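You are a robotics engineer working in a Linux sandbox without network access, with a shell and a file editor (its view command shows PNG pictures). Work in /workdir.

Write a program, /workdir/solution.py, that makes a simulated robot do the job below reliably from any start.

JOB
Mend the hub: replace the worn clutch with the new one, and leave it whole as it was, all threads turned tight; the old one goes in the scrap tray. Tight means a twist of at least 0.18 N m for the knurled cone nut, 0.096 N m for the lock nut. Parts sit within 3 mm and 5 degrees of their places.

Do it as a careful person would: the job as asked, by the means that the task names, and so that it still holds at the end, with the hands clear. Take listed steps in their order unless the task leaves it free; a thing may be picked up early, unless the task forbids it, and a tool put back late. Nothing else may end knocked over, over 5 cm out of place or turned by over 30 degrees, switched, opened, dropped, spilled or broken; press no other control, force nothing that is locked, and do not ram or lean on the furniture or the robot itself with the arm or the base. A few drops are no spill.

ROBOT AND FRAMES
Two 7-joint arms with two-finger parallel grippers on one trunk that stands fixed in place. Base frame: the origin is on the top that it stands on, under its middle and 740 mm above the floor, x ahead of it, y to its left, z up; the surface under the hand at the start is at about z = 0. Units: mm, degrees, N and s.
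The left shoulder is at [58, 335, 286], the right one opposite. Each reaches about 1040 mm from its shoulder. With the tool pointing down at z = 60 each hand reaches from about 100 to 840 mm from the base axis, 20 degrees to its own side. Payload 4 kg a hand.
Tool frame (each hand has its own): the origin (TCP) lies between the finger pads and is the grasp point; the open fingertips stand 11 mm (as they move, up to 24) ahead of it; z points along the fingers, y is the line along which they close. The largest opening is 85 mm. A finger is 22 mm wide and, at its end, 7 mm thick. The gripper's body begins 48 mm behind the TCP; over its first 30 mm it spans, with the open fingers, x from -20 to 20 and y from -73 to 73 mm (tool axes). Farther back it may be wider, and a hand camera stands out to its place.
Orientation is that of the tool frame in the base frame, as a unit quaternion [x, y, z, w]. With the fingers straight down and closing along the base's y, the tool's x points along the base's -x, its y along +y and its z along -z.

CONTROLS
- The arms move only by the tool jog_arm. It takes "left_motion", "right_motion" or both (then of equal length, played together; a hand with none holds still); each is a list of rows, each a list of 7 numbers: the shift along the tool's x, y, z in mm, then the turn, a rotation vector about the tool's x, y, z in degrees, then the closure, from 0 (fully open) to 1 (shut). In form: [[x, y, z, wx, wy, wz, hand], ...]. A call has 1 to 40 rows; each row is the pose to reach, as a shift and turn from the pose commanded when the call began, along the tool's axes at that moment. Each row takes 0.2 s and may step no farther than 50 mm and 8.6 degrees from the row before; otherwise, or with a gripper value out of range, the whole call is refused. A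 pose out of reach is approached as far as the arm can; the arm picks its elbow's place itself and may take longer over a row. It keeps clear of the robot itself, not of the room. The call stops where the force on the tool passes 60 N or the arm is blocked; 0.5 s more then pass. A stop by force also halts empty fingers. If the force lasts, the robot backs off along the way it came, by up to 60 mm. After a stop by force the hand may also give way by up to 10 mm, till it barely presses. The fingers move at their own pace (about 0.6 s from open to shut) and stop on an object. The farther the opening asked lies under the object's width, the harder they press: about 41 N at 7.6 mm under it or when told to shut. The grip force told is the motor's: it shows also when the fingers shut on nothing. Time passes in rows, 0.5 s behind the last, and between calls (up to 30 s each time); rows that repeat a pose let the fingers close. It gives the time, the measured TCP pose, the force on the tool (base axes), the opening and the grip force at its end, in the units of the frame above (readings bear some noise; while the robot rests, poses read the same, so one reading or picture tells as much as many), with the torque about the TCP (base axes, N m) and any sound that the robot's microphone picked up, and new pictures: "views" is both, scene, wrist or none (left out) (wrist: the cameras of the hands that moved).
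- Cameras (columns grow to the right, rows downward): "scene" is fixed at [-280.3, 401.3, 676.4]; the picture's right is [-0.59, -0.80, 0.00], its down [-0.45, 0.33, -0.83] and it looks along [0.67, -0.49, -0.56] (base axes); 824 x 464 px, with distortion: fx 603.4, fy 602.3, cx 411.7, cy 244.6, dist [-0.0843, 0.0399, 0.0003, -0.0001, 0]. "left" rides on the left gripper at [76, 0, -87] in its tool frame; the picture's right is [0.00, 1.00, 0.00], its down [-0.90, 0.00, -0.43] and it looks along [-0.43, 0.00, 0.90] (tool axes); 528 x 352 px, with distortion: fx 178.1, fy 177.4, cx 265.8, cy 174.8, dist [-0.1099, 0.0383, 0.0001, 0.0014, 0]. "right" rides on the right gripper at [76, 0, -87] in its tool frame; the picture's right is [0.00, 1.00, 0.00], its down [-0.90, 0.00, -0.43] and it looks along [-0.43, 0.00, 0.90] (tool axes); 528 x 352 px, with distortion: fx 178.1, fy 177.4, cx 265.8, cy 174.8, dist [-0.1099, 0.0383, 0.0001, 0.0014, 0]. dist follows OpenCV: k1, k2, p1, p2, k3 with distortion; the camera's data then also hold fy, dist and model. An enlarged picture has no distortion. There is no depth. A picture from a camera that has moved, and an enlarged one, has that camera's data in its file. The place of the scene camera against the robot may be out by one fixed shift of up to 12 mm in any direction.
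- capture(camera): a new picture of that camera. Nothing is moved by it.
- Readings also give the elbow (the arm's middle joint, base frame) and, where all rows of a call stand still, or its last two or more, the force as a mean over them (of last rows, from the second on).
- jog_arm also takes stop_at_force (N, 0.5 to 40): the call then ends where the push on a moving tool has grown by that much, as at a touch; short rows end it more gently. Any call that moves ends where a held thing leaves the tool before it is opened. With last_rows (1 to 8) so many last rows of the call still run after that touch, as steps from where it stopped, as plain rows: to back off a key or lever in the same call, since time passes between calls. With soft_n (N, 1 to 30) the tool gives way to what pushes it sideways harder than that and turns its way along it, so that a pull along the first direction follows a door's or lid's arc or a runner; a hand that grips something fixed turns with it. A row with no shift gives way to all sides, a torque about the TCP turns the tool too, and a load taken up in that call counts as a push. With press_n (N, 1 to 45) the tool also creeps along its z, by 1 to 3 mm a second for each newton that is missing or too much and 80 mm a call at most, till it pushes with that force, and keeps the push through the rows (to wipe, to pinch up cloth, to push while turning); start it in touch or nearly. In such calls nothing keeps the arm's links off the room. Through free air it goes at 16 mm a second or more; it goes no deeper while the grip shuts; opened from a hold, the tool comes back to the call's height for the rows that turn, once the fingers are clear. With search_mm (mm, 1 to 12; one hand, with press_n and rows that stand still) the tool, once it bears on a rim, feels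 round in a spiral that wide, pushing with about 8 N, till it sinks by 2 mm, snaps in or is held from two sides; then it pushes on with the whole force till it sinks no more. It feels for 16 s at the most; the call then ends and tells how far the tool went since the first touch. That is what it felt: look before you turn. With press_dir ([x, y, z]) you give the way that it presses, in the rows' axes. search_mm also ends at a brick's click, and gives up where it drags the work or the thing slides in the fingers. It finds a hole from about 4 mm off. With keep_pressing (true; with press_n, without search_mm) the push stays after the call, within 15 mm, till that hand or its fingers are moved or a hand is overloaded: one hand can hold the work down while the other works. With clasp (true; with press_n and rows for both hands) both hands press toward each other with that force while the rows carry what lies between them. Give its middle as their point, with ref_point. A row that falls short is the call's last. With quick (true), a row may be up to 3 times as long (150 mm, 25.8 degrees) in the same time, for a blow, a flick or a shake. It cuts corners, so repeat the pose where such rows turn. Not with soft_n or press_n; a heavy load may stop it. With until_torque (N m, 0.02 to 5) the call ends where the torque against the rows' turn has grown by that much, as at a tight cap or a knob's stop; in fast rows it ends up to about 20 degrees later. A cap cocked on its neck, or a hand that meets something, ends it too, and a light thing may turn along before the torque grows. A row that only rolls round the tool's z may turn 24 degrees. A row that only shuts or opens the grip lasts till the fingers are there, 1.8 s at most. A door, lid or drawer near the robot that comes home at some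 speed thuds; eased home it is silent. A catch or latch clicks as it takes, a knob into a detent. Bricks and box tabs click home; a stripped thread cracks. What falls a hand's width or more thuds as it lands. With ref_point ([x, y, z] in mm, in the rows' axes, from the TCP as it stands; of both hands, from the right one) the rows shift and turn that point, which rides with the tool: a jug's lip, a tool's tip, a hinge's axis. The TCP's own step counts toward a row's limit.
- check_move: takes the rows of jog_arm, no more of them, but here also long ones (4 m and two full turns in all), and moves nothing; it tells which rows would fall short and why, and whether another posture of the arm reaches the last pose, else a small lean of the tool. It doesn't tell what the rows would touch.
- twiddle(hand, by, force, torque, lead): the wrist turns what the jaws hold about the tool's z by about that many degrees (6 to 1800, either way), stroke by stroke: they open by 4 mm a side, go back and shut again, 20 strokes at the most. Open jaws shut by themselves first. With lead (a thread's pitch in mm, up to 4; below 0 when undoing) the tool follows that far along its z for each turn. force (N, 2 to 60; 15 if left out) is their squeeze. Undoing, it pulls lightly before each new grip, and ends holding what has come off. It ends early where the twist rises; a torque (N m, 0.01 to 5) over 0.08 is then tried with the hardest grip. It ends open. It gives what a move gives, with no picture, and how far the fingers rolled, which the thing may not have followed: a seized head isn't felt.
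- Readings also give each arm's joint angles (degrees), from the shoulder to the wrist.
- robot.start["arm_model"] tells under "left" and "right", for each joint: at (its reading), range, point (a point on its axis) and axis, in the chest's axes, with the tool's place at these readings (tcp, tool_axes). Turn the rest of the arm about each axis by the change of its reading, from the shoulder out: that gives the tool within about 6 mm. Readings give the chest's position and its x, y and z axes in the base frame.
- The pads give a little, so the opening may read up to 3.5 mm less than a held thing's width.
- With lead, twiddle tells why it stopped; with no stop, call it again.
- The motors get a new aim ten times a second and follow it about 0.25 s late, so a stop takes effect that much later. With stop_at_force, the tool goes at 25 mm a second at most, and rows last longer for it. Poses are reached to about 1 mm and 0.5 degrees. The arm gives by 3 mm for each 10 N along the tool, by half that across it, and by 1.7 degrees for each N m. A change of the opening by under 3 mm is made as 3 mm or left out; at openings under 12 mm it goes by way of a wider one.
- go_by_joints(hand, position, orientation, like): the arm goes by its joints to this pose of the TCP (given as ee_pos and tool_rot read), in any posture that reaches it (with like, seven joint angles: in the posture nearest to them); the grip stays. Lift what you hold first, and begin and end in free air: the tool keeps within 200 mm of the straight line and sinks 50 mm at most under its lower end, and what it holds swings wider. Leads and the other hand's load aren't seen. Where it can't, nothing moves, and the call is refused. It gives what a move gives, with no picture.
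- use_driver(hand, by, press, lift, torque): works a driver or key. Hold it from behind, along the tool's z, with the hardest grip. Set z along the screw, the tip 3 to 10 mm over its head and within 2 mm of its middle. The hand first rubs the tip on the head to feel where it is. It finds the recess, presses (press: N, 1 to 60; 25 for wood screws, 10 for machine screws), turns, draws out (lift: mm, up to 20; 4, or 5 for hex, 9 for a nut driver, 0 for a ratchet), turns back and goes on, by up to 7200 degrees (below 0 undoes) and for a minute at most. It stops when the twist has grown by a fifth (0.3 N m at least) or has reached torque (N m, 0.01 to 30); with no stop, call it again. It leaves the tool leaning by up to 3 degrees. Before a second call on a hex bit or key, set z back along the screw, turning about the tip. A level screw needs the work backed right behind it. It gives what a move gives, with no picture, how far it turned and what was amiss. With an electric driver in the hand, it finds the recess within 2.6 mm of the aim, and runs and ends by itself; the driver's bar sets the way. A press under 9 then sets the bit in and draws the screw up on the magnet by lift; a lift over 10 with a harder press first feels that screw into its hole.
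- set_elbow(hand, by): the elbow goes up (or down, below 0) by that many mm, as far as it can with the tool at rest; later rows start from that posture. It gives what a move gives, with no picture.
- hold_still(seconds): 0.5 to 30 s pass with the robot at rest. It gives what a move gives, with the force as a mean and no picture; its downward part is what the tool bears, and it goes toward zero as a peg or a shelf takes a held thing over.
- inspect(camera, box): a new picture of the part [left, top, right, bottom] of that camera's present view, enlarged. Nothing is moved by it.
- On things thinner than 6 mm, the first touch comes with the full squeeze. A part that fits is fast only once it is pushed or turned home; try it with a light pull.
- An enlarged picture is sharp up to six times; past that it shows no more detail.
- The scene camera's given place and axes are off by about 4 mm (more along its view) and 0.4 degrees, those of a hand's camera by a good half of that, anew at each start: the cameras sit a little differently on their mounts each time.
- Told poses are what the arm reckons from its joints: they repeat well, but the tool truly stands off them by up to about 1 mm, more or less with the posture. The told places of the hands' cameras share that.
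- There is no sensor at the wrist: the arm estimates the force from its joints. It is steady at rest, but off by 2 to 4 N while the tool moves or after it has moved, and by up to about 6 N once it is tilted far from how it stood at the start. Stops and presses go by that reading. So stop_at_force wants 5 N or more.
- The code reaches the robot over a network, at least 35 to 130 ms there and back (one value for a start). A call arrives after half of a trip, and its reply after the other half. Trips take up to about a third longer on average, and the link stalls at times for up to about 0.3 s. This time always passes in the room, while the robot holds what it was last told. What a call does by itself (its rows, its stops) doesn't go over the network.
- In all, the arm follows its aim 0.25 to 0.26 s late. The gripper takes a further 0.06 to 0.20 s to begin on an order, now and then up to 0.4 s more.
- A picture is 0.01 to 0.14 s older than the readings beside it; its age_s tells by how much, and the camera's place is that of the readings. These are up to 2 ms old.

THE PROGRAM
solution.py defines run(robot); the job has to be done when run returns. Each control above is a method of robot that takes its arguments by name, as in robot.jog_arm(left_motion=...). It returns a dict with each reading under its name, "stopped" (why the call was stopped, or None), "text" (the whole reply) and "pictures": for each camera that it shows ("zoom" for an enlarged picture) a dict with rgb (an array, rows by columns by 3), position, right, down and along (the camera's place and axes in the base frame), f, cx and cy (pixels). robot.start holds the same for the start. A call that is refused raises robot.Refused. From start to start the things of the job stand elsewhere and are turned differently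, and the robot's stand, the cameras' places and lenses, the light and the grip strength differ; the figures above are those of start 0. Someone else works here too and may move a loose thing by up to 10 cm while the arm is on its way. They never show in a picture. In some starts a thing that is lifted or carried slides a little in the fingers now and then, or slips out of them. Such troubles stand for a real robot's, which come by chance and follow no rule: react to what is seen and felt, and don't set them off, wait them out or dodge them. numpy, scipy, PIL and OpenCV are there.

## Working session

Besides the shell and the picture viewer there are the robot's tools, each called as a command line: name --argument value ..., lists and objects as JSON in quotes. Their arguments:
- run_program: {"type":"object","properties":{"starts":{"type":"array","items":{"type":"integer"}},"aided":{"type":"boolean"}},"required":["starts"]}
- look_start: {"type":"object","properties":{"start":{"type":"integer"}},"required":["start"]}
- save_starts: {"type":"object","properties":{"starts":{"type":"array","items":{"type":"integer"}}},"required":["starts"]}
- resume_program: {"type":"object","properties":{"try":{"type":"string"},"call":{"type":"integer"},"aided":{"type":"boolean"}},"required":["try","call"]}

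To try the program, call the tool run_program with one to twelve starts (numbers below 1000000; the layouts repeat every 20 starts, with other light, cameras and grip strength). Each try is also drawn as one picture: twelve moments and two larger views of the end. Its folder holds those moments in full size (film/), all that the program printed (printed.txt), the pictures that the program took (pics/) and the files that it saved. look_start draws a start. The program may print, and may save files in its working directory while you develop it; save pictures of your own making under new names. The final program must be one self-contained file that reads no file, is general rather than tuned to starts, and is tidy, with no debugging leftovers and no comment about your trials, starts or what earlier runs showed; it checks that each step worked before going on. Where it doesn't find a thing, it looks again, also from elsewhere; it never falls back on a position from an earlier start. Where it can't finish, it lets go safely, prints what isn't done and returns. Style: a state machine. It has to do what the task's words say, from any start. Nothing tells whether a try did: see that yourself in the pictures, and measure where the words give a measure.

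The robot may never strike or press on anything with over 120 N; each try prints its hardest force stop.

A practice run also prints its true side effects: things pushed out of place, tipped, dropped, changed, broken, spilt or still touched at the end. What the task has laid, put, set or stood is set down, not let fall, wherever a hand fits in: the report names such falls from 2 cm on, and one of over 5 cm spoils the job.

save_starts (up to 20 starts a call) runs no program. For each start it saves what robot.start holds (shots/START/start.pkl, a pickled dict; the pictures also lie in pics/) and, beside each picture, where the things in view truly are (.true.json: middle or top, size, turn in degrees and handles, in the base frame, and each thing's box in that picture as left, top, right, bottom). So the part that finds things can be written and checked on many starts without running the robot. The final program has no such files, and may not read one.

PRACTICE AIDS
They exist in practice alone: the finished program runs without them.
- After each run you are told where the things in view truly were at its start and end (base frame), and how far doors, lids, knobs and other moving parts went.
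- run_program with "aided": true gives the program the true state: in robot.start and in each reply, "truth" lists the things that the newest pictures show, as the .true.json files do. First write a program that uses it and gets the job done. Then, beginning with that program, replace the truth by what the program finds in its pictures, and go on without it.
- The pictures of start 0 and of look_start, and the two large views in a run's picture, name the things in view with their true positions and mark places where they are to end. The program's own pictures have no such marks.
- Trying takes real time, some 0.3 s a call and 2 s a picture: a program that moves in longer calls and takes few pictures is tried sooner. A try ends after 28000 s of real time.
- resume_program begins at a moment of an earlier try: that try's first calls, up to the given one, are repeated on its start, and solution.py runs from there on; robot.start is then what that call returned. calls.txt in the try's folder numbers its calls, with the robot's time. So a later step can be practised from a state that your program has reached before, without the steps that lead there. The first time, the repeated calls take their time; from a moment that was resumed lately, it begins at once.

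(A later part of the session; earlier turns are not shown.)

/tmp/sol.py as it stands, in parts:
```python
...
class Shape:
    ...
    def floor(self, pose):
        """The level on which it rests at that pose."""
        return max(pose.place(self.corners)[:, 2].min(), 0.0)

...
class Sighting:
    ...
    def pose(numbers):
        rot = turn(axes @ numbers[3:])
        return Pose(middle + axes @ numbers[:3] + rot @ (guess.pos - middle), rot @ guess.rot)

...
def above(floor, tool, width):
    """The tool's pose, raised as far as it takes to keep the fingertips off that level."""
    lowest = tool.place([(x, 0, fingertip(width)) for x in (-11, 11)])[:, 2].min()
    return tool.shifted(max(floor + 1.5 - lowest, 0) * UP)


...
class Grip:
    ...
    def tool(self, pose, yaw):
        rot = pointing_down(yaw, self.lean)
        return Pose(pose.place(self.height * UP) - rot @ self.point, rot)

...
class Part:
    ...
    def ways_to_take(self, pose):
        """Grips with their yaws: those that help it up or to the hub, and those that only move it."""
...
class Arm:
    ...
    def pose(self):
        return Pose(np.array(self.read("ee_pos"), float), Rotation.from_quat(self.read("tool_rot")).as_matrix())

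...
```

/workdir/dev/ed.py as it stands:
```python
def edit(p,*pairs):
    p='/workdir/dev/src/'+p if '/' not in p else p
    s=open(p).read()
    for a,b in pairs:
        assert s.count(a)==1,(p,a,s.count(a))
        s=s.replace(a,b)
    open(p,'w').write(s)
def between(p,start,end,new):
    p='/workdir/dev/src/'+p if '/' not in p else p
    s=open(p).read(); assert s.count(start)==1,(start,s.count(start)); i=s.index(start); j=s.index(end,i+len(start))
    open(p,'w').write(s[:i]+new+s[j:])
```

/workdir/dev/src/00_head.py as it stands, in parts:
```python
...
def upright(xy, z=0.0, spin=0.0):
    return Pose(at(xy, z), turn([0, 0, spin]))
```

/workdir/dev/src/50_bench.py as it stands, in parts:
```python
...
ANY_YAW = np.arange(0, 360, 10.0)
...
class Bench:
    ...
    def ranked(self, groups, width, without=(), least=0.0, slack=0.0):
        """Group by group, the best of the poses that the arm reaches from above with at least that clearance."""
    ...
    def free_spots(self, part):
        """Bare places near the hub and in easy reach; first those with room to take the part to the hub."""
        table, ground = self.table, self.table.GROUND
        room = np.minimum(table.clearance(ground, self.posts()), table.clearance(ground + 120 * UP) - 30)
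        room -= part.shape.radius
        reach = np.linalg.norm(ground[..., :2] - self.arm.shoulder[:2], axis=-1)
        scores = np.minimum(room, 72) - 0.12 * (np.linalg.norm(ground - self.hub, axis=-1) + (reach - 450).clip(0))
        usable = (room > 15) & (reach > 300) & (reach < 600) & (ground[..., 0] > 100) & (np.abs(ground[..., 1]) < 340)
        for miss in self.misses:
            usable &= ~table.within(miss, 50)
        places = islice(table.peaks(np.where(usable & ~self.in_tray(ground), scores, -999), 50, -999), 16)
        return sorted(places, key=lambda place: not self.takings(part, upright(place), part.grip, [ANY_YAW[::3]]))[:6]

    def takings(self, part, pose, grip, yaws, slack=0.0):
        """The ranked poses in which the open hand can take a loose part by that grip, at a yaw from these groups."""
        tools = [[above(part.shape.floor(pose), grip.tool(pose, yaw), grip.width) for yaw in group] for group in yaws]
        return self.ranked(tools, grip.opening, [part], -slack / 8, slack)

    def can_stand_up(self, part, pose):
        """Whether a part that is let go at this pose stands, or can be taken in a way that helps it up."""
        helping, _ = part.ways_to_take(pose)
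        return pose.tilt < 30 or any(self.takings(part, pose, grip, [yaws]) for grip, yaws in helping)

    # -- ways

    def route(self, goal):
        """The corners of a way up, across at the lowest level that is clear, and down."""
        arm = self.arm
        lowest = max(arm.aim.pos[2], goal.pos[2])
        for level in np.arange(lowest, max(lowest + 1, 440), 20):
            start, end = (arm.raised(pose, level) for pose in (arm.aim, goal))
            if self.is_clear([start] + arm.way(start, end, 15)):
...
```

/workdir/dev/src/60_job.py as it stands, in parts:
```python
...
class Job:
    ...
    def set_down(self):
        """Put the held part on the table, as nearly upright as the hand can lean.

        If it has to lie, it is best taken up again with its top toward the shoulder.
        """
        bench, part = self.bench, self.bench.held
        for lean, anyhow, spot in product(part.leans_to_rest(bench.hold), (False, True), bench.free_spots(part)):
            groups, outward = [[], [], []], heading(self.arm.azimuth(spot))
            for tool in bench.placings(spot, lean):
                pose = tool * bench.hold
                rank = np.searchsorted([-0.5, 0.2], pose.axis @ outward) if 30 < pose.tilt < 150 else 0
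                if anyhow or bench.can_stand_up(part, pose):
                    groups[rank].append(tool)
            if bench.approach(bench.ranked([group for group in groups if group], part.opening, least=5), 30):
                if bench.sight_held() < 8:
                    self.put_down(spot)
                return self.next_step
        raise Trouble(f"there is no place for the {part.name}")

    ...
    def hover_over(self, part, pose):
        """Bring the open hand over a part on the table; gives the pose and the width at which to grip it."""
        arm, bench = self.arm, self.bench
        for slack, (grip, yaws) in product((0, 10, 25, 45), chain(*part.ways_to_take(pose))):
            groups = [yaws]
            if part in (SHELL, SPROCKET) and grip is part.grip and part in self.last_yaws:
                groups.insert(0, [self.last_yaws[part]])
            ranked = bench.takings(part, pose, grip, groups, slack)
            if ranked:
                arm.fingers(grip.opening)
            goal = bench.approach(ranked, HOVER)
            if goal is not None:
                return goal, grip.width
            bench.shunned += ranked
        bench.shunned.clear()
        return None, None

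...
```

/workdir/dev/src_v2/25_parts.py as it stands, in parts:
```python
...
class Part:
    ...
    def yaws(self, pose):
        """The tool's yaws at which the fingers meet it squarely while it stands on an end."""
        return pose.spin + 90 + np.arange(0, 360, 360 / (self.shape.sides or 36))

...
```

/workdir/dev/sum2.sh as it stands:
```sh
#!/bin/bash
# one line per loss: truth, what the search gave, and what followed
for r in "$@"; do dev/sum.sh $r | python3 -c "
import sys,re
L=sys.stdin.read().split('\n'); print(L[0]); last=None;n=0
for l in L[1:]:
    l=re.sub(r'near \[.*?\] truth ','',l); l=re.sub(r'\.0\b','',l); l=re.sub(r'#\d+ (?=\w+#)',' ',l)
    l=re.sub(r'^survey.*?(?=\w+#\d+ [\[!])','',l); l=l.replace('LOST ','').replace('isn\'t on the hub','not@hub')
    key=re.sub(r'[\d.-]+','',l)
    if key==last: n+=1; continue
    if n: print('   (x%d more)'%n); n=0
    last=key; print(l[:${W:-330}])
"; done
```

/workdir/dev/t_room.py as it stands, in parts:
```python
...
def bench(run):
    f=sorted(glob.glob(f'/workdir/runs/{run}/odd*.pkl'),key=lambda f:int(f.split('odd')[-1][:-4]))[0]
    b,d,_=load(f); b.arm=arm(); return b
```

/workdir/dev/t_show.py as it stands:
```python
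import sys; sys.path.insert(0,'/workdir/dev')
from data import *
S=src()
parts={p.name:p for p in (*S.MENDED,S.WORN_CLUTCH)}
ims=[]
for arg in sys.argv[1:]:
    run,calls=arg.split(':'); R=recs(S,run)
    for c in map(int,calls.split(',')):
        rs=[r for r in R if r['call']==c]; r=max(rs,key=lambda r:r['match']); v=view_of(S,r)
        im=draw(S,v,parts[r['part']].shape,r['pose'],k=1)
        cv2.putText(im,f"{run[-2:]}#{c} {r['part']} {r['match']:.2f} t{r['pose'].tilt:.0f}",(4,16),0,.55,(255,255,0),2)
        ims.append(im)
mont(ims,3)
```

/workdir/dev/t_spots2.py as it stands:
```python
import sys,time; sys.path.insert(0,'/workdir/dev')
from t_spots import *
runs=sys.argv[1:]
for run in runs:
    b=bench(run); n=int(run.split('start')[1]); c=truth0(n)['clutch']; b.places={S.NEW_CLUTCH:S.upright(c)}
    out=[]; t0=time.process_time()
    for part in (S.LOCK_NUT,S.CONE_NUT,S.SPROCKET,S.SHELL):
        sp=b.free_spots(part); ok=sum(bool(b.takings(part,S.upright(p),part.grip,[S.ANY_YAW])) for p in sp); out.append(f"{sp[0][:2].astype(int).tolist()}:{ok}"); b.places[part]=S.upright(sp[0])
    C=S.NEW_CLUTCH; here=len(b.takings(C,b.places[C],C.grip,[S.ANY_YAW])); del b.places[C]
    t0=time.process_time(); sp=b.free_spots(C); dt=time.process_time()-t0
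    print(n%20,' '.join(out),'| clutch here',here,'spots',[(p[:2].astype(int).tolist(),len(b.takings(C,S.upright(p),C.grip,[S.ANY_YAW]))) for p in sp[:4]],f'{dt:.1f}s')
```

```bash
cd /workdir; awk '/STATE pick_up #34[0-9]/{f=1} f' runs/030_start113/log.txt | grep -v "table m=0.[0-3]\|ODD" | sed 's/ tz=.* ez=[0-9]*//' | cut -c1-210 | head -62
```

```text
STATE pick_up #346 t=673 stack=1 held=None
  #347 jog1 t=686 p=[331.6 -61.8 203.2] yaw=-20 ln=11.9 F=[-2 -2  1] w=84.9 g=0 
  #349 jog10 t=688 p=[386.7 -52.2 204.2] yaw=50 ln=6.2 F=[ 0 -1 -1] w=84.9 g=0 
  #350 jog10 t=691 p=[441.4 -41.8 203.7] yaw=120 ln=0.0 F=[-3 -1  2] w=84.9 g=0 
  #351 jog3 t=692 p=[441.6 -42.2  92.3] yaw=120 ln=0.2 F=[-1  0  1] w=84.9 g=0 
   APPROACH n=1 got=0
   #353 SEE shell table m=0.53 [441.8 -41.6  30.3] tilt=90 az=-150 err=[-0.2 -1.6 -0.7] ttilt=90 tyaw=-60.0 
   #353 SEE shell table m=0.53 [441.8 -41.7  30.2] tilt=90 az=-150 err=[-0.2 -1.7 -0.8] ttilt=90 tyaw=-60.0 
  #354 jog7 t=695 p=[441.6 -42.3  61.7] yaw=120 ln=0.2 F=[ 1 -3  2] w=84.9 g=0 
  #355 jog1 t=696 p=[442.  -42.1  61.7] yaw=120 ln=0.2 F=[ 0 -2  2] w=84.9 g=0 
  #357 jog6 t=699 p=[442.1 -41.5  36.5] yaw=120 ln=0.2 F=[ 0 -1  0] w=84.9 g=0 
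  #359 jog1 t=701 p=[442.3 -41.8  36.2] yaw=120 ln=0.1 F=[ 0 -1  2] w=73.5 g=39 
  #360 jog5 t=702 p=[442.  -41.9  61.6] yaw=120 ln=0.2 F=[ 0 -2 -3] w=73.5 g=38 
STATE set_down #360 t=702 stack=1 held=shell
  #362 jog1 t=703 p=[441.9 -41.9  66.9] yaw=120 ln=0.1 F=[-1  0 -1] w=73.5 g=39 
  #363 jog2 t=704 p=[419.7 -10.2  66.2] yaw=120 ln=-0.1 F=[-1 -2 -2] w=73.5 g=39 
   APPROACH n=8 got=0
   #365 SEE shell held m=0.50 [419.2 -10.4  58.8] tilt=90 az=-150 err=[ 0.2 -1.4 -0.2] ttilt=90 tyaw=-60.0 seen-hold=[-0.1 -0.5  1.4] pitch=-0.0 true-hold=[1.3 0.  1.2]
  #366 jog7 t=707 p=[420.8 -10.3  36.1] yaw=120 ln=0.1 F=[-1 -2  3] w=73.5 g=39 
  #367 jog1 t=709 p=[420.8 -10.3  36.2] yaw=120 ln=0.0 F=[ 0 -1  1] w=78.0 g=0 
  #368 jog3 t=710 p=[420.2 -10.6  88.4] yaw=120 ln=0.0 F=[ 0 -2  2] w=78.0 g=0 
STATE search_for #368 t=710 stack=1 held=None
  LOST shell near [451.9   8.4  30.8] truth ([420.0, -9.0, 29.0], 90, -60.0)
  #373 jog3 t=713 p=[420.5 -10.8 203.9] yaw=120 ln=0.1 F=[ 1 -2  1] w=78.0 g=0 
  #374 jog4 t=714 p=[430.  -65.5 203.5] yaw=100 ln=12.0 F=[-3 -2  1] w=78.0 g=0 
   APPROACH n=24 got=0
   #376 SEE shell table m=0.47 [420.3 -10.5  30.4] tilt=90 az=-150 err=[ 0.3 -1.5  1.4] ttilt=90 tyaw=-60.0 
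   #376 SEE shell table m=0.46 [420.3 -10.5  30.4] tilt=90 az=-150 err=[ 0.3 -1.5  1.4] ttilt=90 tyaw=-60.0 
STATE pick_up #376 t=715 stack=1 held=None
  #377 jog1 t=728 p=[430.  -65.4 203.5] yaw=100 ln=12.0 F=[-2 -2  1] w=61.2 g=0 
  #379 jog11 t=731 p=[425.8  -7.7 203.3] yaw=30 ln=0.1 F=[ 0 -1  0] w=61.2 g=0 
  #380 jog3 t=732 p=[425.7  -7.5  99.1] yaw=30 ln=0.0 F=[-4 -1  2] w=61.2 g=0 
   APPROACH n=1 got=0
   #382 SEE shell table m=0.49 [420.2 -10.1  30.1] tilt=90 az=-150 err=[ 0.2 -1.1  1.1] ttilt=90 tyaw=-60.0 
   #382 SEE shell table m=0.51 [420.1 -10.2  29.9] tilt=90 az=-150 err=[ 0.1 -1.2  0.9] ttilt=90 tyaw=-60.0 
  #383 jog7 t=735 p=[425.4  -7.5  68.2] yaw=30 ln=0.0 F=[-2 -3  1] w=61.2 g=0 
  #384 jog1 t=736 p=[425.4  -7.6  68.3] yaw=30 ln=0.0 F=[-2 -3  1] w=61.2 g=0 
  #386 jog6 t=738 p=[425.4  -7.2  43.1] yaw=30 ln=0.0 F=[-1 -2  2] w=61.2 g=0 
  #388 jog1 t=741 p=[425.3  -7.2  42.9] yaw=30 ln=0.0 F=[-1 -3  2] w=43.2 g=40 
  #389 jog6 t=742 p=[425.5  -7.5  68.5] yaw=30 ln=0.1 F=[ 0 -1 -3] w=43.2 g=40 
STATE set_down #389 t=742 stack=1 held=shell
  #391 jog1 t=743 p=[425.2  -7.7  73.4] yaw=30 ln=0.0 F=[ 0 -2 -2] w=43.2 g=39 
  #392 jog1 t=744 p=[425.2  -7.7  73.4] yaw=30 ln=0.0 F=[ 0 -2 -2] w=43.2 g=40 
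   APPROACH n=11 got=0
   #394 SEE shell held m=0.50 [420.1  -8.8  59.1] tilt=90 az=-150 err=[ 0.1 -0.8 -0.9] ttilt=90 tyaw=-60.0 seen-hold=[-0.  -0.5  1.4] pitch=0.0 true-hold=[ 0.3 -1.2  0.5]
  #395 jog7 t=748 p=[424.9  -6.7  43. ] yaw=30 ln=0.0 F=[-1 -2 -1] w=43.2 g=40 stopped in row 7 : TOUCH 
  #396 jog1 t=748 p=[425.   -6.6  43.2] yaw=30 ln=0.1 F=[-1 -1  3] w=78.9 g=0 
  #397 jog3 t=750 p=[424.7  -7.3  98.3] yaw=30 ln=0.1 F=[-1 -1  2] w=78.9 g=0 
STATE search_for #397 t=750 stack=1 held=None
  LOST shell near [451.9   8.4  30.5] truth ([420.0, -8.0, 29.0], 90, -60.0)
  #402 jog3 t=752 p=[425.1  -6.9 203.5] yaw=30 ln=0.1 F=[-1 -2  1] w=78.9 g=0 
  #403 jog3 t=754 p=[376.2 -46.2 203.2] yaw=40 ln=12.2 F=[ 0 -1  0] w=78.9 g=0 
   APPROACH n=24 got=0
   #405 SEE shell table m=0.46 [419.5 -10.2  30.4] tilt=90 az=-150 err=[-0.5 -2.2  1.4] ttilt=90 tyaw=-60.0 
   #405 SEE shell table m=0.46 [419.5 -10.2  30.4] tilt=90 az=-150 err=[-0.5 -2.2  1.4] ttilt=90 tyaw=-60.0 
STATE pick_up #405 t=755 stack=1 held=None
  #406 jog1 t=768 p=[376.4 -46.2 203.5] yaw=40 ln=12.0 F=[ 1 -1 -1] w=61.5 g=0 
  #408 jog6 t=770 p=[416.  -12.3 203.6] yaw=30 ln=44.8 F=[ 0 -2  1] w=61.5 g=0 
  #409 jog3 t=772 p=[415.7 -13.   94.9] yaw=30 ln=44.9 F=[ 0 -2  2] w=61.5 g=0 
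   APPROACH n=1 got=0
   #411 SEE shell table m=0.49 [419.4  -9.5  30.2] tilt=89 az=-150 err=[-0.6 -1.5  1.2] ttilt=90 tyaw=-60.0 
   #411 SEE shell table m=0.50 [419.3  -9.5  30.1] tilt=89 az=-150 err=[-0.7 -1.5  1.1] ttilt=90 tyaw=-60.0 
```

```bash
cd /workdir; python3 - <<'P'
import sys; sys.path.insert(0,'dev')
from ed import *
between('50_bench.py','    def takings(self','    # -- ways','''    def takings(self, part, pose, grip, yaws, least, slack=0.0):
        """The ranked poses in which the open hand can take a loose part by that grip, at a yaw from these groups."""
        tools = [[above(part.shape.floor(pose), grip.tool(pose, yaw), grip.width) for yaw in group] for group in yaws]
        return self.ranked(tools, grip.opening, [part], least, slack)

    def is_handy(self, part, pose):
        """Whether there is room to spare for a grip that takes a part from this pose to the hub, or helps it up."""
        helping, _ = part.ways_to_take(pose)
        return any(self.takings(part, pose, grip, [yaws[::2]], least=6) for grip, yaws in helping)

''')
edit('50_bench.py',('''key=lambda place: not self.takings(part, upright(place), part.grip, [ANY_YAW[::3]]))[:6]''','''key=lambda place: not self.is_handy(part, upright(place)))[:6]'''))
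edit('60_job.py',('if anyhow or bench.can_stand_up(part, pose):','if anyhow or pose.tilt < 30 or bench.is_handy(part, pose):'),
('ranked = bench.takings(part, pose, grip, groups, slack)','ranked = bench.takings(part, pose, grip, groups, -slack / 8, slack)'))
P
sed -i 's/\[S.ANY_YAW\])/[S.ANY_YAW],0)/g' dev/t_spots2.py; python3 dev/t_spots2.py $(cd runs; ls -d 026_* 028_start1{03,04,05,06,07,09,10,11,12,17}) | sort -n | cut -c1-190; dev/build.sh dev
```

```text
0 [110, 140]:6 [320, -180]:6 [300, -20]:4 [160, -50]:6 | clutch here 14 spots [([270, -120], 16), ([330, -110], 15), ([230, -80], 8), ([110, 200], 7)] 0.3s
1 [310, -100]:6 [320, -20]:6 [490, -290]:6 [110, 180]:6 | clutch here 12 spots [([310, 60], 14), ([430, -180], 16), ([370, -150], 16), ([300, 110], 10)] 0.3s
2 [280, 70]:6 [290, -30]:6 [390, -100]:6 [220, -80]:6 | clutch here 2 spots [([270, 160], 10), ([250, 220], 7), ([500, -170], 24), ([240, 110], 8)] 0.3s
3 [320, 120]:6 [110, 140]:6 [490, -190]:6 [360, -300]:6 | clutch here 24 spots [([340, 10], 24), ([300, 50], 20), ([160, -50], 10), ([310, 200], 12)] 0.3s
4 [210, 90]:6 [200, -70]:6 [430, -270]:6 [220, 10]:6 | clutch here 2 spots [([210, 170], 4), ([200, 220], 4), ([540, -320], 14), ([370, -200], 8)] 0.3s
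5 [390, -170]:6 [350, -260]:6 [480, -280]:6 [110, 150]:6 | clutch here 0 spots [([300, 0], 9), ([300, -60], 11), ([290, 50], 7), ([340, -120], 15)] 0.3s
6 [340, 10]:6 [290, -80]:6 [110, 140]:6 [380, -100]:6 | clutch here 21 spots [([330, 190], 11), ([310, 80], 16), ([310, 140], 14), ([160, -50], 10)] 0.3s
7 [270, 10]:6 [240, 100]:6 [310, 180]:6 [150, 160]:6 | clutch here 11 spots [([470, -10], 14), ([190, 30], 15), ([370, -10], 18), ([560, -10], 11)] 0.3s
8 [180, -60]:6 [260, -100]:6 [250, 120]:6 [320, -50]:6 | clutch here 7 spots [([260, 20], 8), ([240, -30], 5), ([250, 220], 5), ([160, -10], 7)] 0.3s
9 [110, 150]:6 [410, -240]:6 [540, -250]:6 [250, -100]:6 | clutch here 0 spots [([290, 130], 4), ([300, 210], 7), ([310, -160], 8), ([130, 200], 7)] 0.3s
10 [110, 170]:6 [270, 170]:6 [440, -330]:6 [190, 180]:6 | clutch here 7 spots [([300, 100], 9), ([310, -80], 7), ([490, -230], 19), ([560, -300], 17)] 0.3s
11 [250, -100]:6 [350, -200]:6 [470, -240]:6 [240, 230]:6 | clutch here 5 spots [([240, -40], 7), ([250, 150], 5), ([360, -300], 10), ([180, -60], 7)] 0.3s
12 [290, 190]:6 [110, 190]:6 [500, -330]:6 [270, -120]:6 | clutch here 5 spots [([300, 0], 7), ([300, 120], 12), ([110, 120], 7), ([220, 230], 14)] 0.3s
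13 [280, -10]:6 [250, 70]:6 [200, -70]:6 [420, -10]:6 | clutch here 12 spots [([130, 160], 13), ([170, 100], 17), ([340, -30], 9), ([180, 40], 14)] 0.3s
14 [310, -120]:6 [390, -110]:6 [230, 230]:6 [110, 190]:6 | clutch here 10 spots [([570, -110], 15), ([310, -60], 10), ([140, -40], 6), ([260, -100], 13)] 0.3s
15 [110, 170]:6 [230, 180]:6 [550, -330]:5 [550, -200]:6 | clutch here 2 spots [([170, 170], 7), ([460, -330], 15), ([270, 220], 7), ([130, 210], 7)] 0.3s
16 [320, 60]:6 [250, -100]:6 [320, -40]:6 [320, 150]:6 | clutch here 13 spots [([110, 130], 7), ([160, -50], 10), ([110, 190], 9), ([530, -270], 13)] 0.3s
17 [280, -40]:6 [310, -130]:6 [440, -130]:6 [470, -270]:6 | clutch here 4 spots [([250, 70], 8), ([220, -80], 14), ([240, 230], 6), ([250, 130], 5)] 0.3s
18 [340, -20]:6 [270, -90]:6 [440, -90]:6 [490, -230]:6 | clutch here 0 spots [([340, -150], 21), ([160, -50], 10), ([110, 150], 4), ([300, 40], 9)] 0.3s
19 [200, -40]:6 [270, 130]:6 [390, -40]:6 [420, -180]:6 | clutch here 22 spots [([280, 30], 23), ([280, -30], 19), ([330, 50], 24), ([260, 210], 9)] 0.3s
1938 solution.py
```

run_program --starts '[129,149,125,138,124,135,130,127,133,131,132,122]'

```text
start 129: the program ran to its end; ended at 1136 s after 555 calls; force stops 0; side effects: none; picture: runs/031_start129/film.png
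truly, at the start (base frame, mm): clutch middle [223.0, -26.0, 12.0], turned 132.0 degrees; hub shell middle [210.0, 100.0, 74.0], turned -90.0 degrees; sprocket driver middle [210.0, 100.0, 112.0], turned -90.0 degrees; knurled cone nut middle [210.0, 100.0, 134.0], turned -90.0 degrees; lock nut middle [210.0, 100.0, 145.0], turned -90.0 degrees; scrap tray top [258.0, -286.0, 4.0], turned -81.0 degrees; hub leaflet middle [464.0, 97.0, 133.0], turned -108.0 degrees
truly, at the end (base frame, mm): clutch middle [210.0, 99.0, 79.0], turned 95.0 degrees; hub shell middle [210.0, 100.0, 74.0], turned -93.0 degrees; sprocket driver middle [209.0, 100.0, 112.0], turned 90.0 degrees; knurled cone nut middle [210.0, 100.0, 134.0], turned -135.0 degrees; lock nut middle [210.0, 100.0, 145.0], turned 160.0 degrees; worn clutch middle [259.0, -282.0, 16.0], turned 14.0 degrees; scrap tray top [258.0, -286.0, 4.0], turned -81.0 degrees; scrap tray middle [258.0, -286.0, 14.0], turned -81.0 degrees; pump valve middle [300.0, -575.0, 36.0], turned -90.0 degrees; shampoo button middle [236.0, -560.0, 18.0], turned -90.0 degrees; pump holder middle [300.0, -630.0, 22.0], turned 0.0 degrees; body wash button middle [236.0, -640.0, 18.0], turned -90.0 degrees; locking bar middle [186.0, -640.0, 9.0], turned -90.0 degrees
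The hub is mended and the worn clutch is in the scrap tray.

start 149: the program ran to its end; ended at 1289 s after 738 calls; force stops 0; side effects: none; picture: runs/031_start149/film.png
truly, at the start (base frame, mm): clutch middle [223.0, -26.0, 12.0], turned 132.0 degrees; hub shell middle [210.0, 100.0, 74.0], turned -90.0 degrees; sprocket driver middle [210.0, 100.0, 112.0], turned -90.0 degrees; knurled cone nut middle [210.0, 100.0, 134.0], turned -90.0 degrees; lock nut middle [210.0, 100.0, 145.0], turned -90.0 degrees; scrap tray top [258.0, -286.0, 4.0], turned -81.0 degrees; hub leaflet middle [464.0, 97.0, 133.0], turned -108.0 degrees
truly, at the end (base frame, mm): clutch middle [210.0, 101.0, 79.0], turned -82.0 degrees; hub shell middle [210.0, 101.0, 74.0], turned -91.0 degrees; sprocket driver middle [211.0, 101.0, 112.0], turned -171.0 degrees; knurled cone nut middle [210.0, 100.0, 134.0], turned 10.0 degrees; lock nut middle [158.0, 112.0, 5.0], turned -156.0 degrees; worn clutch middle [264.0, -279.0, 16.0], turned 24.0 degrees; scrap tray top [258.0, -286.0, 4.0], turned -81.0 degrees; hub leaflet middle [464.0, 97.0, 133.0], turned -108.0 degrees
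Not done: the lock nut isn't on the hub

start 125: the program ran to its end; ended at 875 s after 451 calls; force stops 0; side effects: none; picture: runs/031_start125/film.png
truly, at the start (base frame, mm): clutch middle [99.0, -25.0, 12.0], turned -141.0 degrees; hub shell middle [210.0, 50.0, 74.0], turned -90.0 degrees; sprocket driver middle [210.0, 50.0, 112.0], turned -90.0 degrees; knurled cone nut middle [210.0, 50.0, 134.0], turned -90.0 degrees; lock nut middle [210.0, 50.0, 145.0], turned -90.0 degrees; scrap tray top [214.0, -164.0, 4.0], turned 119.0 degrees; hub leaflet middle [467.0, 143.0, 133.0], turned -84.0 degrees; scrap tray middle [214.0, -164.0, 14.0], turned 119.0 degrees
truly, at the end (base frame, mm): clutch middle [210.0, 51.0, 79.0], turned -111.0 degrees; hub shell middle [210.0, 51.0, 74.0], turned -95.0 degrees; sprocket driver middle [210.0, 51.0, 112.0], turned -90.0 degrees; knurled cone nut middle [210.0, 50.0, 134.0], turned 116.0 degrees; lock nut middle [210.0, 50.0, 145.0], turned 141.0 degrees; worn clutch middle [212.0, -159.0, 16.0], turned 44.0 degrees; scrap tray top [214.0, -164.0, 4.0], turned 119.0 degrees; scrap tray middle [214.0, -164.0, 14.0], turned 119.0 degrees
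The hub is mended and the worn clutch is in the scrap tray.

start 138: the program ran to its end; ended at 882 s after 444 calls; force stops 0; side effects: none; picture: runs/031_start138/film.png
truly, at the start (base frame, mm): clutch middle [119.0, 84.0, 12.0], turned -4.0 degrees; hub shell middle [210.0, 100.0, 74.0], turned -90.0 degrees; sprocket driver middle [210.0, 100.0, 112.0], turned -90.0 degrees; knurled cone nut middle [210.0, 100.0, 134.0], turned -90.0 degrees; lock nut middle [210.0, 100.0, 145.0], turned -90.0 degrees; scrap tray top [320.0, -299.0, 4.0], turned -76.0 degrees; hub leaflet middle [423.0, 297.0, 133.0], turned -89.0 degrees; scrap tray middle [320.0, -299.0, 14.0], turned -76.0 degrees
truly, at the end (base frame, mm): clutch middle [209.0, 100.0, 79.0], turned -83.0 degrees; hub shell middle [210.0, 100.0, 74.0], turned -92.0 degrees; sprocket driver middle [210.0, 100.0, 112.0], turned -90.0 degrees; knurled cone nut middle [210.0, 100.0, 134.0], turned 120.0 degrees; lock nut middle [210.0, 100.0, 145.0], turned -171.0 degrees; worn clutch middle [326.0, -297.0, 16.0], turned -79.0 degrees; scrap tray top [320.0, -299.0, 4.0], turned -76.0 degrees; scrap tray middle [320.0, -299.0, 14.0], turned -76.0 degrees; pump valve middle [300.0, -575.0, 36.0], turned -90.0 degrees; shampoo button middle [236.0, -560.0, 18.0], turned -90.0 degrees; pump valve middle [300.0, -630.0, 36.0], turned -90.0 degrees; pump holder middle [300.0, -630.0, 22.0], turned 0.0 degrees; body wash button middle [236.0, -640.0, 18.0], turned -90.0 degrees; dispenser leaflet middle [519.0, -620.0, 133.0], turned -90.0 degrees; locking bar middle [186.0, -640.0, 9.0], turned -90.0 degrees
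The hub is mended and the worn clutch is in the scrap tray.

start 124: the program ran to its end; ended at 895 s after 457 calls; force stops 0; side effects: none; picture: runs/031_start124/film.png
truly, at the start (base frame, mm): clutch middle [3.0, 120.0, 12.0], turned 82.0 degrees; hub shell middle [110.0, 100.0, 74.0], turned -90.0 degrees; sprocket driver middle [110.0, 100.0, 112.0], turned -90.0 degrees; knurled cone nut middle [110.0, 100.0, 134.0], turned -90.0 degrees; lock nut middle [110.0, 100.0, 145.0], turned -90.0 degrees; scrap tray top [243.0, -248.0, 4.0], turned -93.0 degrees; hub leaflet middle [407.0, 98.0, 133.0], turned -90.0 degrees
truly, at the end (base frame, mm): hub shell middle [110.0, 100.0, 74.0], turned -91.0 degrees; sprocket driver middle [110.0, 101.0, 112.0], turned -90.0 degrees; knurled cone nut middle [110.0, 100.0, 134.0], turned 99.0 degrees; lock nut middle [110.0, 100.0, 145.0], turned 169.0 degrees; worn clutch middle [243.0, -245.0, 16.0], turned -24.0 degrees; scrap tray top [243.0, -248.0, 4.0], turned -93.0 degrees; scrap tray middle [243.0, -248.0, 14.0], turned -93.0 degrees; hub leaflet middle [407.0, 98.0, 133.0], turned -90.0 degrees
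The hub is mended and the worn clutch is in the scrap tray.

start 135: the program ran to its end; ended at 906 s after 460 calls; force stops 0; side effects: none; picture: runs/031_start135/film.png
truly, at the start (base frame, mm): clutch middle [235.0, -133.0, 12.0], turned 54.0 degrees; hub shell middle [210.0, 0.0, 74.0], turned -90.0 degrees; sprocket driver middle [210.0, 0.0, 112.0], turned -90.0 degrees; knurled cone nut middle [210.0, 0.0, 134.0], turned -90.0 degrees; lock nut middle [210.0, 0.0, 145.0], turned -90.0 degrees; scrap tray top [387.0, -244.0, 4.0], turned -63.0 degrees; hub leaflet middle [415.0, 75.0, 133.0], turned -99.0 degrees; scrap tray middle [387.0, -244.0, 14.0], turned -63.0 degrees; game leaflet middle [776.0, -100.0, 133.0], turned 90.0 degrees
truly, at the end (base frame, mm): clutch middle [211.0, 0.0, 79.0], turned -177.0 degrees; hub shell middle [210.0, 0.0, 74.0], turned -92.0 degrees; sprocket driver middle [210.0, -1.0, 112.0], turned -93.0 degrees; knurled cone nut middle [210.0, 0.0, 134.0], turned 104.0 degrees; lock nut middle [210.0, 0.0, 145.0], turned 130.0 degrees; worn clutch middle [390.0, -243.0, 16.0], turned 130.0 degrees; scrap tray top [387.0, -244.0, 4.0], turned -63.0 degrees; scrap tray middle [387.0, -244.0, 14.0], turned -63.0 degrees; hub leaflet middle [415.0, 75.0, 133.0], turned -99.0 degrees
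The hub is mended and the worn clutch is in the scrap tray.

start 130: the program ran to its end; ended at 792 s after 424 calls; force stops 0; side effects: none; picture: runs/031_start130/film.png
truly, at the start (base frame, mm): clutch middle [292.0, 28.0, 12.0], turned -37.0 degrees; hub shell middle [210.0, 0.0, 74.0], turned -90.0 degrees; sprocket driver middle [210.0, 0.0, 112.0], turned -90.0 degrees; knurled cone nut middle [210.0, 0.0, 134.0], turned -90.0 degrees; lock nut middle [210.0, 0.0, 145.0], turned -90.0 degrees; scrap tray top [334.0, -187.0, 4.0], turned 108.0 degrees; hub leaflet middle [475.0, 141.0, 133.0], turned -89.0 degrees; scrap tray middle [334.0, -187.0, 14.0], turned 108.0 degrees
truly, at the end (base frame, mm): clutch middle [211.0, 0.0, 79.0], turned -17.0 degrees; hub shell middle [210.0, 1.0, 74.0], turned -91.0 degrees; sprocket driver middle [211.0, 0.0, 112.0], turned -90.0 degrees; knurled cone nut middle [210.0, 0.0, 134.0], turned 173.0 degrees; lock nut middle [210.0, 0.0, 145.0], turned 150.0 degrees; worn clutch middle [336.0, -187.0, 16.0], turned -86.0 degrees; scrap tray top [334.0, -187.0, 4.0], turned 108.0 degrees; scrap tray middle [334.0, -187.0, 14.0], turned 108.0 degrees
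The hub is mended and the worn clutch is in the scrap tray.

start 127: the program ran to its end; ended at 815 s after 421 calls; force stops 0; side effects: none; picture: runs/031_start127/film.png
truly, at the start (base frame, mm): clutch middle [425.0, 210.0, 12.0], turned -174.0 degrees; hub shell middle [450.0, 90.0, 74.0], turned -180.0 degrees; sprocket driver middle [450.0, 90.0, 112.0], turned -180.0 degrees; knurled cone nut middle [450.0, 90.0, 134.0], turned -180.0 degrees; lock nut middle [450.0, 90.0, 145.0], turned -180.0 degrees; scrap tray top [100.0, -127.0, 4.0], turned 172.0 degrees; hub leaflet middle [533.0, -178.0, 133.0], turned 173.0 degrees; scrap tray middle [100.0, -127.0, 14.0], turned 172.0 degrees
truly, at the end (base frame, mm): clutch middle [449.0, 90.0, 79.0], turned 156.0 degrees; hub shell middle [450.0, 90.0, 74.0], turned -175.0 degrees; sprocket driver middle [450.0, 91.0, 112.0], turned 180.0 degrees; knurled cone nut middle [450.0, 90.0, 134.0], turned 23.0 degrees; lock nut middle [450.0, 90.0, 145.0], turned 60.0 degrees; worn clutch middle [97.0, -127.0, 16.0], turned 109.0 degrees; scrap tray top [100.0, -127.0, 4.0], turned 172.0 degrees; scrap tray middle [100.0, -127.0, 14.0], turned 172.0 degrees
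The hub is mended and the worn clutch is in the scrap tray.

start 133: the program ran to its end; ended at 923 s after 463 calls; force stops 0; side effects: none; picture: runs/031_start133/film.png
truly, at the start (base frame, mm): clutch middle [160.0, 36.0, 12.0], turned -157.0 degrees; hub shell middle [450.0, 90.0, 74.0], turned 180.0 degrees; sprocket driver middle [450.0, 90.0, 112.0], turned 180.0 degrees; knurled cone nut middle [450.0, 90.0, 134.0], turned 180.0 degrees; lock nut middle [450.0, 90.0, 145.0], turned 180.0 degrees; scrap tray top [295.0, 216.0, 4.0], turned -15.0 degrees; hub leaflet middle [543.0, -152.0, 133.0], turned -171.0 degrees
truly, at the end (base frame, mm): clutch middle [450.0, 90.0, 79.0], turned 149.0 degrees; hub shell middle [450.0, 90.0, 74.0], turned -180.0 degrees; sprocket driver middle [451.0, 90.0, 112.0], turned 172.0 degrees; knurled cone nut middle [450.0, 90.0, 134.0], turned 36.0 degrees; lock nut middle [450.0, 90.0, 145.0], turned 90.0 degrees; worn clutch middle [296.0, 215.0, 16.0], turned -172.0 degrees; scrap tray top [295.0, 216.0, 4.0], turned -15.0 degrees; scrap tray middle [295.0, 216.0, 14.0], turned -15.0 degrees; hub leaflet middle [543.0, -152.0, 133.0], turned -171.0 degrees
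The hub is mended and the worn clutch is in the scrap tray.

start 131: the program ran to its end; ended at 917 s after 494 calls; force stops 0; side effects: none; picture: runs/031_start131/film.png
truly, at the start (base frame, mm): clutch middle [166.0, -62.0, 12.0], turned -140.0 degrees; hub shell middle [160.0, 100.0, 74.0], turned -90.0 degrees; sprocket driver middle [160.0, 100.0, 112.0], turned -90.0 degrees; knurled cone nut middle [160.0, 100.0, 134.0], turned -90.0 degrees; lock nut middle [160.0, 100.0, 145.0], turned -90.0 degrees; scrap tray top [201.0, -252.0, 4.0], turned -81.0 degrees; hub leaflet middle [438.0, 129.0, 133.0], turned -99.0 degrees; scrap tray middle [201.0, -252.0, 14.0], turned -81.0 degrees
truly, at the end (base frame, mm): clutch middle [160.0, 100.0, 79.0], turned 55.0 degrees; hub shell middle [160.0, 100.0, 74.0], turned -90.0 degrees; sprocket driver middle [160.0, 101.0, 112.0], turned -90.0 degrees; knurled cone nut middle [160.0, 100.0, 134.0], turned 113.0 degrees; lock nut middle [160.0, 100.0, 145.0], turned 149.0 degrees; worn clutch middle [200.0, -250.0, 16.0], turned 45.0 degrees; scrap tray top [201.0, -252.0, 4.0], turned -81.0 degrees; scrap tray middle [201.0, -252.0, 14.0], turned -81.0 degrees; pump valve middle [250.0, -575.0, 36.0], turned -90.0 degrees; shampoo button middle [186.0, -560.0, 18.0], turned -90.0 degrees; pump holder middle [250.0, -630.0, 22.0], turned 0.0 degrees
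The hub is mended and the worn clutch is in the scrap tray.

start 132: the program ran to its end; ended at 797 s after 420 calls; force stops 0; side effects: none; picture: runs/031_start132/film.png
truly, at the start (base frame, mm): clutch middle [299.0, 56.0, 12.0], turned 139.0 degrees; hub shell middle [210.0, 50.0, 74.0], turned -90.0 degrees; sprocket driver middle [210.0, 50.0, 112.0], turned -90.0 degrees; knurled cone nut middle [210.0, 50.0, 134.0], turned -90.0 degrees; lock nut middle [210.0, 50.0, 145.0], turned -90.0 degrees; scrap tray top [322.0, -371.0, 4.0], turned -54.0 degrees; hub leaflet middle [490.0, 29.0, 133.0], turned -104.0 degrees; scrap tray middle [322.0, -371.0, 14.0], turned -54.0 degrees
truly, at the end (base frame, mm): clutch middle [210.0, 50.0, 79.0], turned 159.0 degrees; hub shell middle [210.0, 49.0, 74.0], turned -85.0 degrees; sprocket driver middle [210.0, 49.0, 112.0], turned -90.0 degrees; knurled cone nut middle [210.0, 50.0, 134.0], turned 108.0 degrees; lock nut middle [210.0, 50.0, 145.0], turned 169.0 degrees; worn clutch middle [324.0, -373.0, 16.0], turned -112.0 degrees; scrap tray top [322.0, -371.0, 4.0], turned -54.0 degrees; scrap tray middle [322.0, -371.0, 14.0], turned -54.0 degrees; pump valve middle [300.0, -625.0, 36.0], turned -90.0 degrees; shampoo button middle [236.0, -610.0, 18.0], turned -90.0 degrees; pump valve middle [300.0, -680.0, 36.0], turned -90.0 degrees; pump holder middle [300.0, -680.0, 22.0], turned 0.0 degrees; body wash button middle [236.0, -690.0, 18.0], turned -90.0 degrees; dispenser leaflet middle [519.0, -670.0, 133.0], turned -90.0 degrees; locking bar middle [186.0, -690.0, 9.0], turned -90.0 degrees
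The hub is mended and the worn clutch is in the scrap tray.

start 122: the program ran to its end; ended at 775 s after 422 calls; force stops 0; side effects: none; picture: runs/031_start122/film.png
truly, at the start (base frame, mm): clutch middle [114.0, -71.0, 12.0], turned 21.0 degrees; hub shell middle [160.0, 100.0, 74.0], turned -90.0 degrees; sprocket driver middle [160.0, 100.0, 112.0], turned -90.0 degrees; knurled cone nut middle [160.0, 100.0, 134.0], turned -90.0 degrees; lock nut middle [160.0, 100.0, 145.0], turned -90.0 degrees; scrap tray top [330.0, -256.0, 4.0], turned -105.0 degrees; hub leaflet middle [451.0, 248.0, 133.0], turned -72.0 degrees; scrap tray middle [330.0, -256.0, 14.0], turned -105.0 degrees
truly, at the end (base frame, mm): clutch middle [161.0, 100.0, 79.0], turned 20.0 degrees; hub shell middle [161.0, 100.0, 74.0], turned -92.0 degrees; sprocket driver middle [161.0, 100.0, 112.0], turned -90.0 degrees; knurled cone nut middle [160.0, 100.0, 134.0], turned 139.0 degrees; lock nut middle [160.0, 100.0, 145.0], turned 160.0 degrees; worn clutch middle [331.0, -255.0, 16.0], turned -117.0 degrees; scrap tray top [330.0, -256.0, 4.0], turned -105.0 degrees; scrap tray middle [330.0, -256.0, 14.0], turned -105.0 degrees; pump valve middle [250.0, -575.0, 36.0], turned -90.0 degrees; shampoo button middle [186.0, -560.0, 18.0], turned -90.0 degrees; dispenser leaflet middle [469.0, -620.0, 133.0], turned -90.0 degrees; pump valve middle [250.0, -630.0, 36.0], turned -90.0 degrees; pump holder middle [250.0, -630.0, 22.0], turned 0.0 degrees
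The hub is mended and the worn clutch is in the scrap tray.
```

```bash
cd /workdir; W=1300 dev/sum2.sh runs/031_start149 runs/031_start129;  for r in runs/031_start1{25,38,24,35,30,27,33,31,32,22}; do dev/sum.sh $r | tr '\n' ' ' | sed -E 's/(survey|find_hu|measure|find_tr|unscrew|take_of|set_dow|scrap|pick_up|put_on|screw_o|check)#[0-9]+ //g' | cut -c1-300; echo; done; grep -c "leant\|blocked" runs/031*/log.txt | grep -v ':0'
```

```text
== runs/031_start149
put_on#250 [SLIP p=[228.7 -72.2 162.4]] search_#255 <#262 0.54 0> pick_up put_on#276 !the new clutch stops 64 mm over its seat! set_dow pick_up put_on pick_up put_on pick_up put_on#374 [SLIP p=[ 530. -259.4 144.5]] search_#379 <#384 0.78 0> pick_up put_on pick_up put_on#425 [SLIP p=[246.9 39.8 254.9]] take_of#431 !the cone nut not@hub! search_#439 <#444 0.49 90> <#448 0.20 90> <#476 0.74 0> pick_up put_on#490 !the cone nut slides past its thread, so it is upside down! set_dow search_#511 <#516 0.77 0> pick_up set_dow search_#542 <#549 0.65 90> pick_up set_dow pick_up put_on screw_o pick_up put_on#646 [SLIP p=[109.9 149.8 152.5]] take_of#651 !the lock nut not@hub! search_#659 <#664 0.01 0> <#693 0.88 0> pick_up#693 !the hand can't get at the lock nut! ... give_up#735

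== runs/031_start129
set_dow#150 [SLIP p=[ 394.9 -101.8 335.2]] search_#156 <#161 0.12 119> <#189 0.80 180> take_of set_dow take_of scrap pick_up search_#247 <#252 0.07 90> <#279 0.58 0> pick_up put_on pick_up put_on pick_up set_dow search_#361 <#368 0.17 57> <#394 0.59 36> pick_up#394 !the right arm stopped short: no room! pick_up put_on pick_up put_on screw_o pick_up put_on screw_o check#541

== runs/031_start125 search_#43 <#49 0.11 0> <#56 0.11 0> <#63 0.52 0> 

== runs/031_start138 search_#43 <#49 0.16 0> <#57 0.54 0>   #233 REFUSED go_by_joints it found no way there; nothing moved 

== runs/031_start124 search_#43 <#50 0.10 0> <#57 0.08 0> <#64 0.11 0> <#77 0.03 0> <#84 0.13 0> <#91 0.54 0> 

== runs/031_start135 search_#43 <#48 0.53 0> search_#211 <#217 0.05 106> <#244 0.53 0> 

== runs/031_start130 search_#43 <#49 0.08 0> <#56 0.11 0> <#60 0.03 0> <#65 0.58 0> 

== runs/031_start127 search_#43 <#48 0.55 0> !the right arm stopped short: stopped in row 5 (right hand): the arm was blocked; the commanded pose is now the measured one! 

== runs/031_start133 search_#43 <#48 0.51 0> [SLIP p=[364.7 36.2 193. ]] !the lock nut isn't on the hub! search_#362 <#367 0.23 90> <#371 0.29 90> <#397 0.88 0> 

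== runs/031_start131 search_#43 <#48 0.51 0> [SLIP p=[166.3 95.8 176.5]] search_#221 <#226 0.03 90> <#253 0.50 0> [SLIP p=[ 350. -199.  46.9]] search_#364 <#369 0.72 0> 

== runs/031_start132 search_#43 <#49 0.15 0> <#56 0.56 0> 

== runs/031_start122 search_#43 <#49 0.07 0> <#55 0.09 0> <#62 0.10 0> <#67 0.60 0> 

runs/031_start127/log.txt:2
```

```bash
cd /workdir; awk '/STATE put_on #276/{f=1} /STATE pick_up #(30|31)/{if(f)exit} f' runs/031_start149/log.txt | sed 's/ tz=[-0-9.]*//' | cut -c1-200 | head -24; echo ...; awk '/STATE pick_up #26[0-9]/{f=1} /STATE put_on/{if(f)exit} f' runs/031_start149/log.txt | sed 's/ tz=[-0-9.]*//' | cut -c1-200; echo ...; grep -A14 "#693 SEE" runs/031_start149/log.txt | tail -16 | cut -c1-200; python3 dev/t_show.py 031_start149:693,282
```

```text
STATE put_on #276 t=536 stack=0 held=new clutch
  #278 jog9 t=539 p=[228.1 -70.1 315.8] yaw=-70 ln=34.9 F=[ 0 -1  0] w=31.2 g=36 q3567=[8, 18, 98, -145] ez=680 
  #279 jog11 t=542 p=[220.9  12.2 315.6] yaw=20 ln=35.0 F=[ 1 -2  1] w=31.2 g=35 q3567=[-7, 40, 58, -91] ez=707 
  #280 jog11 t=546 p=[212.6  93.7 317.5] yaw=110 ln=35.0 F=[1 0 0] w=31.2 g=36 q3567=[85, 16, 44, 30] ez=645 
  #281 set0 t=548 p=[212.9  93.8 317.4] yaw=110 ln=34.9 F=[-1  0  0] w=31.2 g=35 q3567=[101, -12, 44, 57] ez=688 
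  #282 jog5 t=550 p=[213.  94. 198.] yaw=110 ln=34.9 F=[0 0 0] w=31.2 g=36 q3567=[101, 36, 25, 19] ez=609 
  #283 set0 t=551 p=[213.2  93.8 197.8] yaw=110 ln=34.9 F=[0 0 0] w=31.2 g=36 q3567=[101, 35, 25, 19] ez=609 
   APPROACH n=14 got=0
   #285 SEE new clutch held m=0.57 [210.9 101.3 179.2] tilt=2 az=180  seen-hold=[-0.3  0.4  1.9] pitch=-2.1
  #286 jog1 t=553 p=[213.2  92.1 188.5] yaw=110 ln=37.1 F=[0 0 0] w=31.2 g=35 q3567=[103, 37, 21, 20] ez=602 
  #288 jog7 t=556 p=[213.2  92.2 179.6] yaw=110 ln=37.0 F=[-1 -1  0] w=31.2 g=36 q3567=[103, 43, 21, 14] ez=593 
  #289 jog18 t=558 p=[213.7  92.2 161.4] yaw=110 ln=37.4 F=[-3  0  0] w=31.2 g=36 q3567=[92, 74, 34, -13] ez=505 
TROUBLE put_on the new clutch stops 64 mm over its seat
STATE recover #289 t=558 stack=0 held=new clutch
  #291 jog8 t=562 p=[214.8  92.3 196.6] yaw=110 ln=37.3 F=[-1 -1 -1] w=31.2 g=35 q3567=[85, 66, 39, -8] ez=514 
STATE set_down #291 t=562 stack=0 held=new clutch
  #293 jog7 t=564 p=[233.6 -87.6 198.2] yaw=120 ln=36.9 F=[-1  0  0] w=31.2 g=36 q3567=[67, 50, 60, 21] ez=412 
  #294 set0 t=569 p=[234.1 -87.3 197.8] yaw=120 ln=36.9 F=[-1  0  1] w=31.2 g=36 q3567=[121, -28, 45, 118] ez=683 
  #295 jog5 t=571 p=[234.5 -87.2  60.2] yaw=120 ln=36.9 F=[ 0 -2  0] w=31.2 g=36 q3567=[135, -20, 12, 122] ez=571 
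   APPROACH n=6 got=0
   #297 SEE new clutch held m=0.56 [230.9 -80.   40. ] tilt=3 az=-170  seen-hold=[-1.6  0.3  1.3] pitch=-2.4
  #298 jog7 t=575 p=[234.  -87.2  32.5] yaw=120 ln=37.0 F=[-1  0  2] w=31.2 g=35 q3567=[137, -17, 7, 123] ez=538 stopped in row 7 : TOUCH 
  #299 jog1 t=576 p=[234.  -87.2  32.5] yaw=120 ln=37.0 F=[-1  0  1] w=49.6 g=0 q3567=[137, -17, 7, 123] ez=538 
  #300 jog3 t=577 p=[233.9 -87.6  87.2] yaw=120 ln=36.9 F=[-1 -1  0] w=49.6 g=0 q3567=[131, -19, 18, 118] ez=598 
...
STATE pick_up #262 t=515 stack=0 held=None
  #263 jog1 t=518 p=[178.5 -97.4 153.9] yaw=20 ln=12.0 F=[ 1 -1  1] w=50.0 g=0 q3567=[-5, 19, 32, -70] ez=706 
  #265 jog1 t=519 p=[178.5 -97.4 174.2] yaw=20 ln=12.0 F=[-1 -1  0] w=50.0 g=0 q3567=[-5, 16, 37, -67] ez=707 
  #266 jog14 t=524 p=[228.4 -69.1 173.8] yaw=-70 ln=35.0 F=[ 1 -1  1] w=50.0 g=0 q3567=[8, 17, 75, -152] ez=647 
  #267 jog3 t=525 p=[228.1 -70.   83.5] yaw=-70 ln=35.1 F=[1 0 1] w=50.0 g=0 q3567=[8, 17, 62, -156] ez=603 
   APPROACH n=8 got=0
   #269 SEE new clutch table m=0.58 [230.5 -77.2  12.1] tilt=0 az=0  
   #269 SEE new clutch table m=0.58 [230.5 -77.2  12.1] tilt=0 az=-0  
  #270 jog6 t=528 p=[228.1 -71.3  53.5] yaw=-70 ln=35.1 F=[ 2 -1  2] w=50.0 g=0 q3567=[8, 17, 58, -157] ez=585 
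  #271 jog1 t=529 p=[228.1 -71.1  53.9] yaw=-70 ln=35.0 F=[ 2 -1  2] w=50.0 g=0 q3567=[8, 17, 58, -157] ez=586 
  #273 jog6 t=532 p=[228.5 -70.6  28.7] yaw=-70 ln=35.1 F=[ 0 -1  2] w=50.0 g=0 q3567=[8, 17, 54, -158] ez=568 
  #275 jog1 t=534 p=[228.5 -70.4  28.9] yaw=-70 ln=35.0 F=[ 0 -1  2] w=31.2 g=36 q3567=[8, 17, 54, -158] ez=568 
  #276 jog6 t=536 p=[228.  -71.   53.9] yaw=-70 ln=34.9 F=[ 0 -1 -1] w=31.2 g=36 q3567=[9, 16, 58, -156] ez=586 
...
   #693 SEE lock nut table m=0.09 [157.2 114.7  38.8] tilt=159 az=106  
   #693 SEE lock nut table m=0.26 [160.5 112.4  42.2] tilt=146 az=-35  
STATE pick_up #693 t=1221 stack=4 held=None
TROUBLE pick_up the hand can't get at the lock nut
STATE recover #693 t=1221 stack=4 held=None
  #695 jog4 t=1245 p=[206.9 110.3 210.4] yaw=180 ln=11.9 F=[0 0 1] w=85.3 g=0 tz=-0.03 q3567=[-19, -2, 68, 111] ez=648 
STATE pick_up #695 t=1245 stack=4 held=None
TROUBLE pick_up the hand can't get at the lock nut
STATE recover #695 t=1245 stack=4 held=None
  #697 jog1 t=1247 p=[206.7 110.3 209.9] yaw=180 ln=11.9 F=[0 0 1] w=85.3 g=0 tz=-0.03 q3567=[-19, -2, 68, 111] ez=648 
STATE pick_up #697 t=1247 stack=4 held=None
TROUBLE pick_up the hand can't get at the lock nut
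STATE recover #697 t=1247 stack=4 held=None
  #699 jog1 t=1249 p=[206.7 110.3 209.9] yaw=180 ln=11.9 F=[0 0 1] w=85.3 g=0 tz=-0.03 q3567=[-19, -2, 68, 111] ez=648 
STATE pick_up #699 t=1249 stack=4 held=None
TROUBLE pick_up the hand can't get at the lock nutTraceback (most recent call last):
  File "/workdir/dev/t_show.py", line 9, in <module>
    rs=[r for r in R if r['call']==c]; r=max(rs,key=lambda r:r['match']); v=view_of(S,r)
                                         ~~~^^^^^^^^^^^^^^^^^^^^^^^^^^^^
ValueError: max() iterable argument is empty
```

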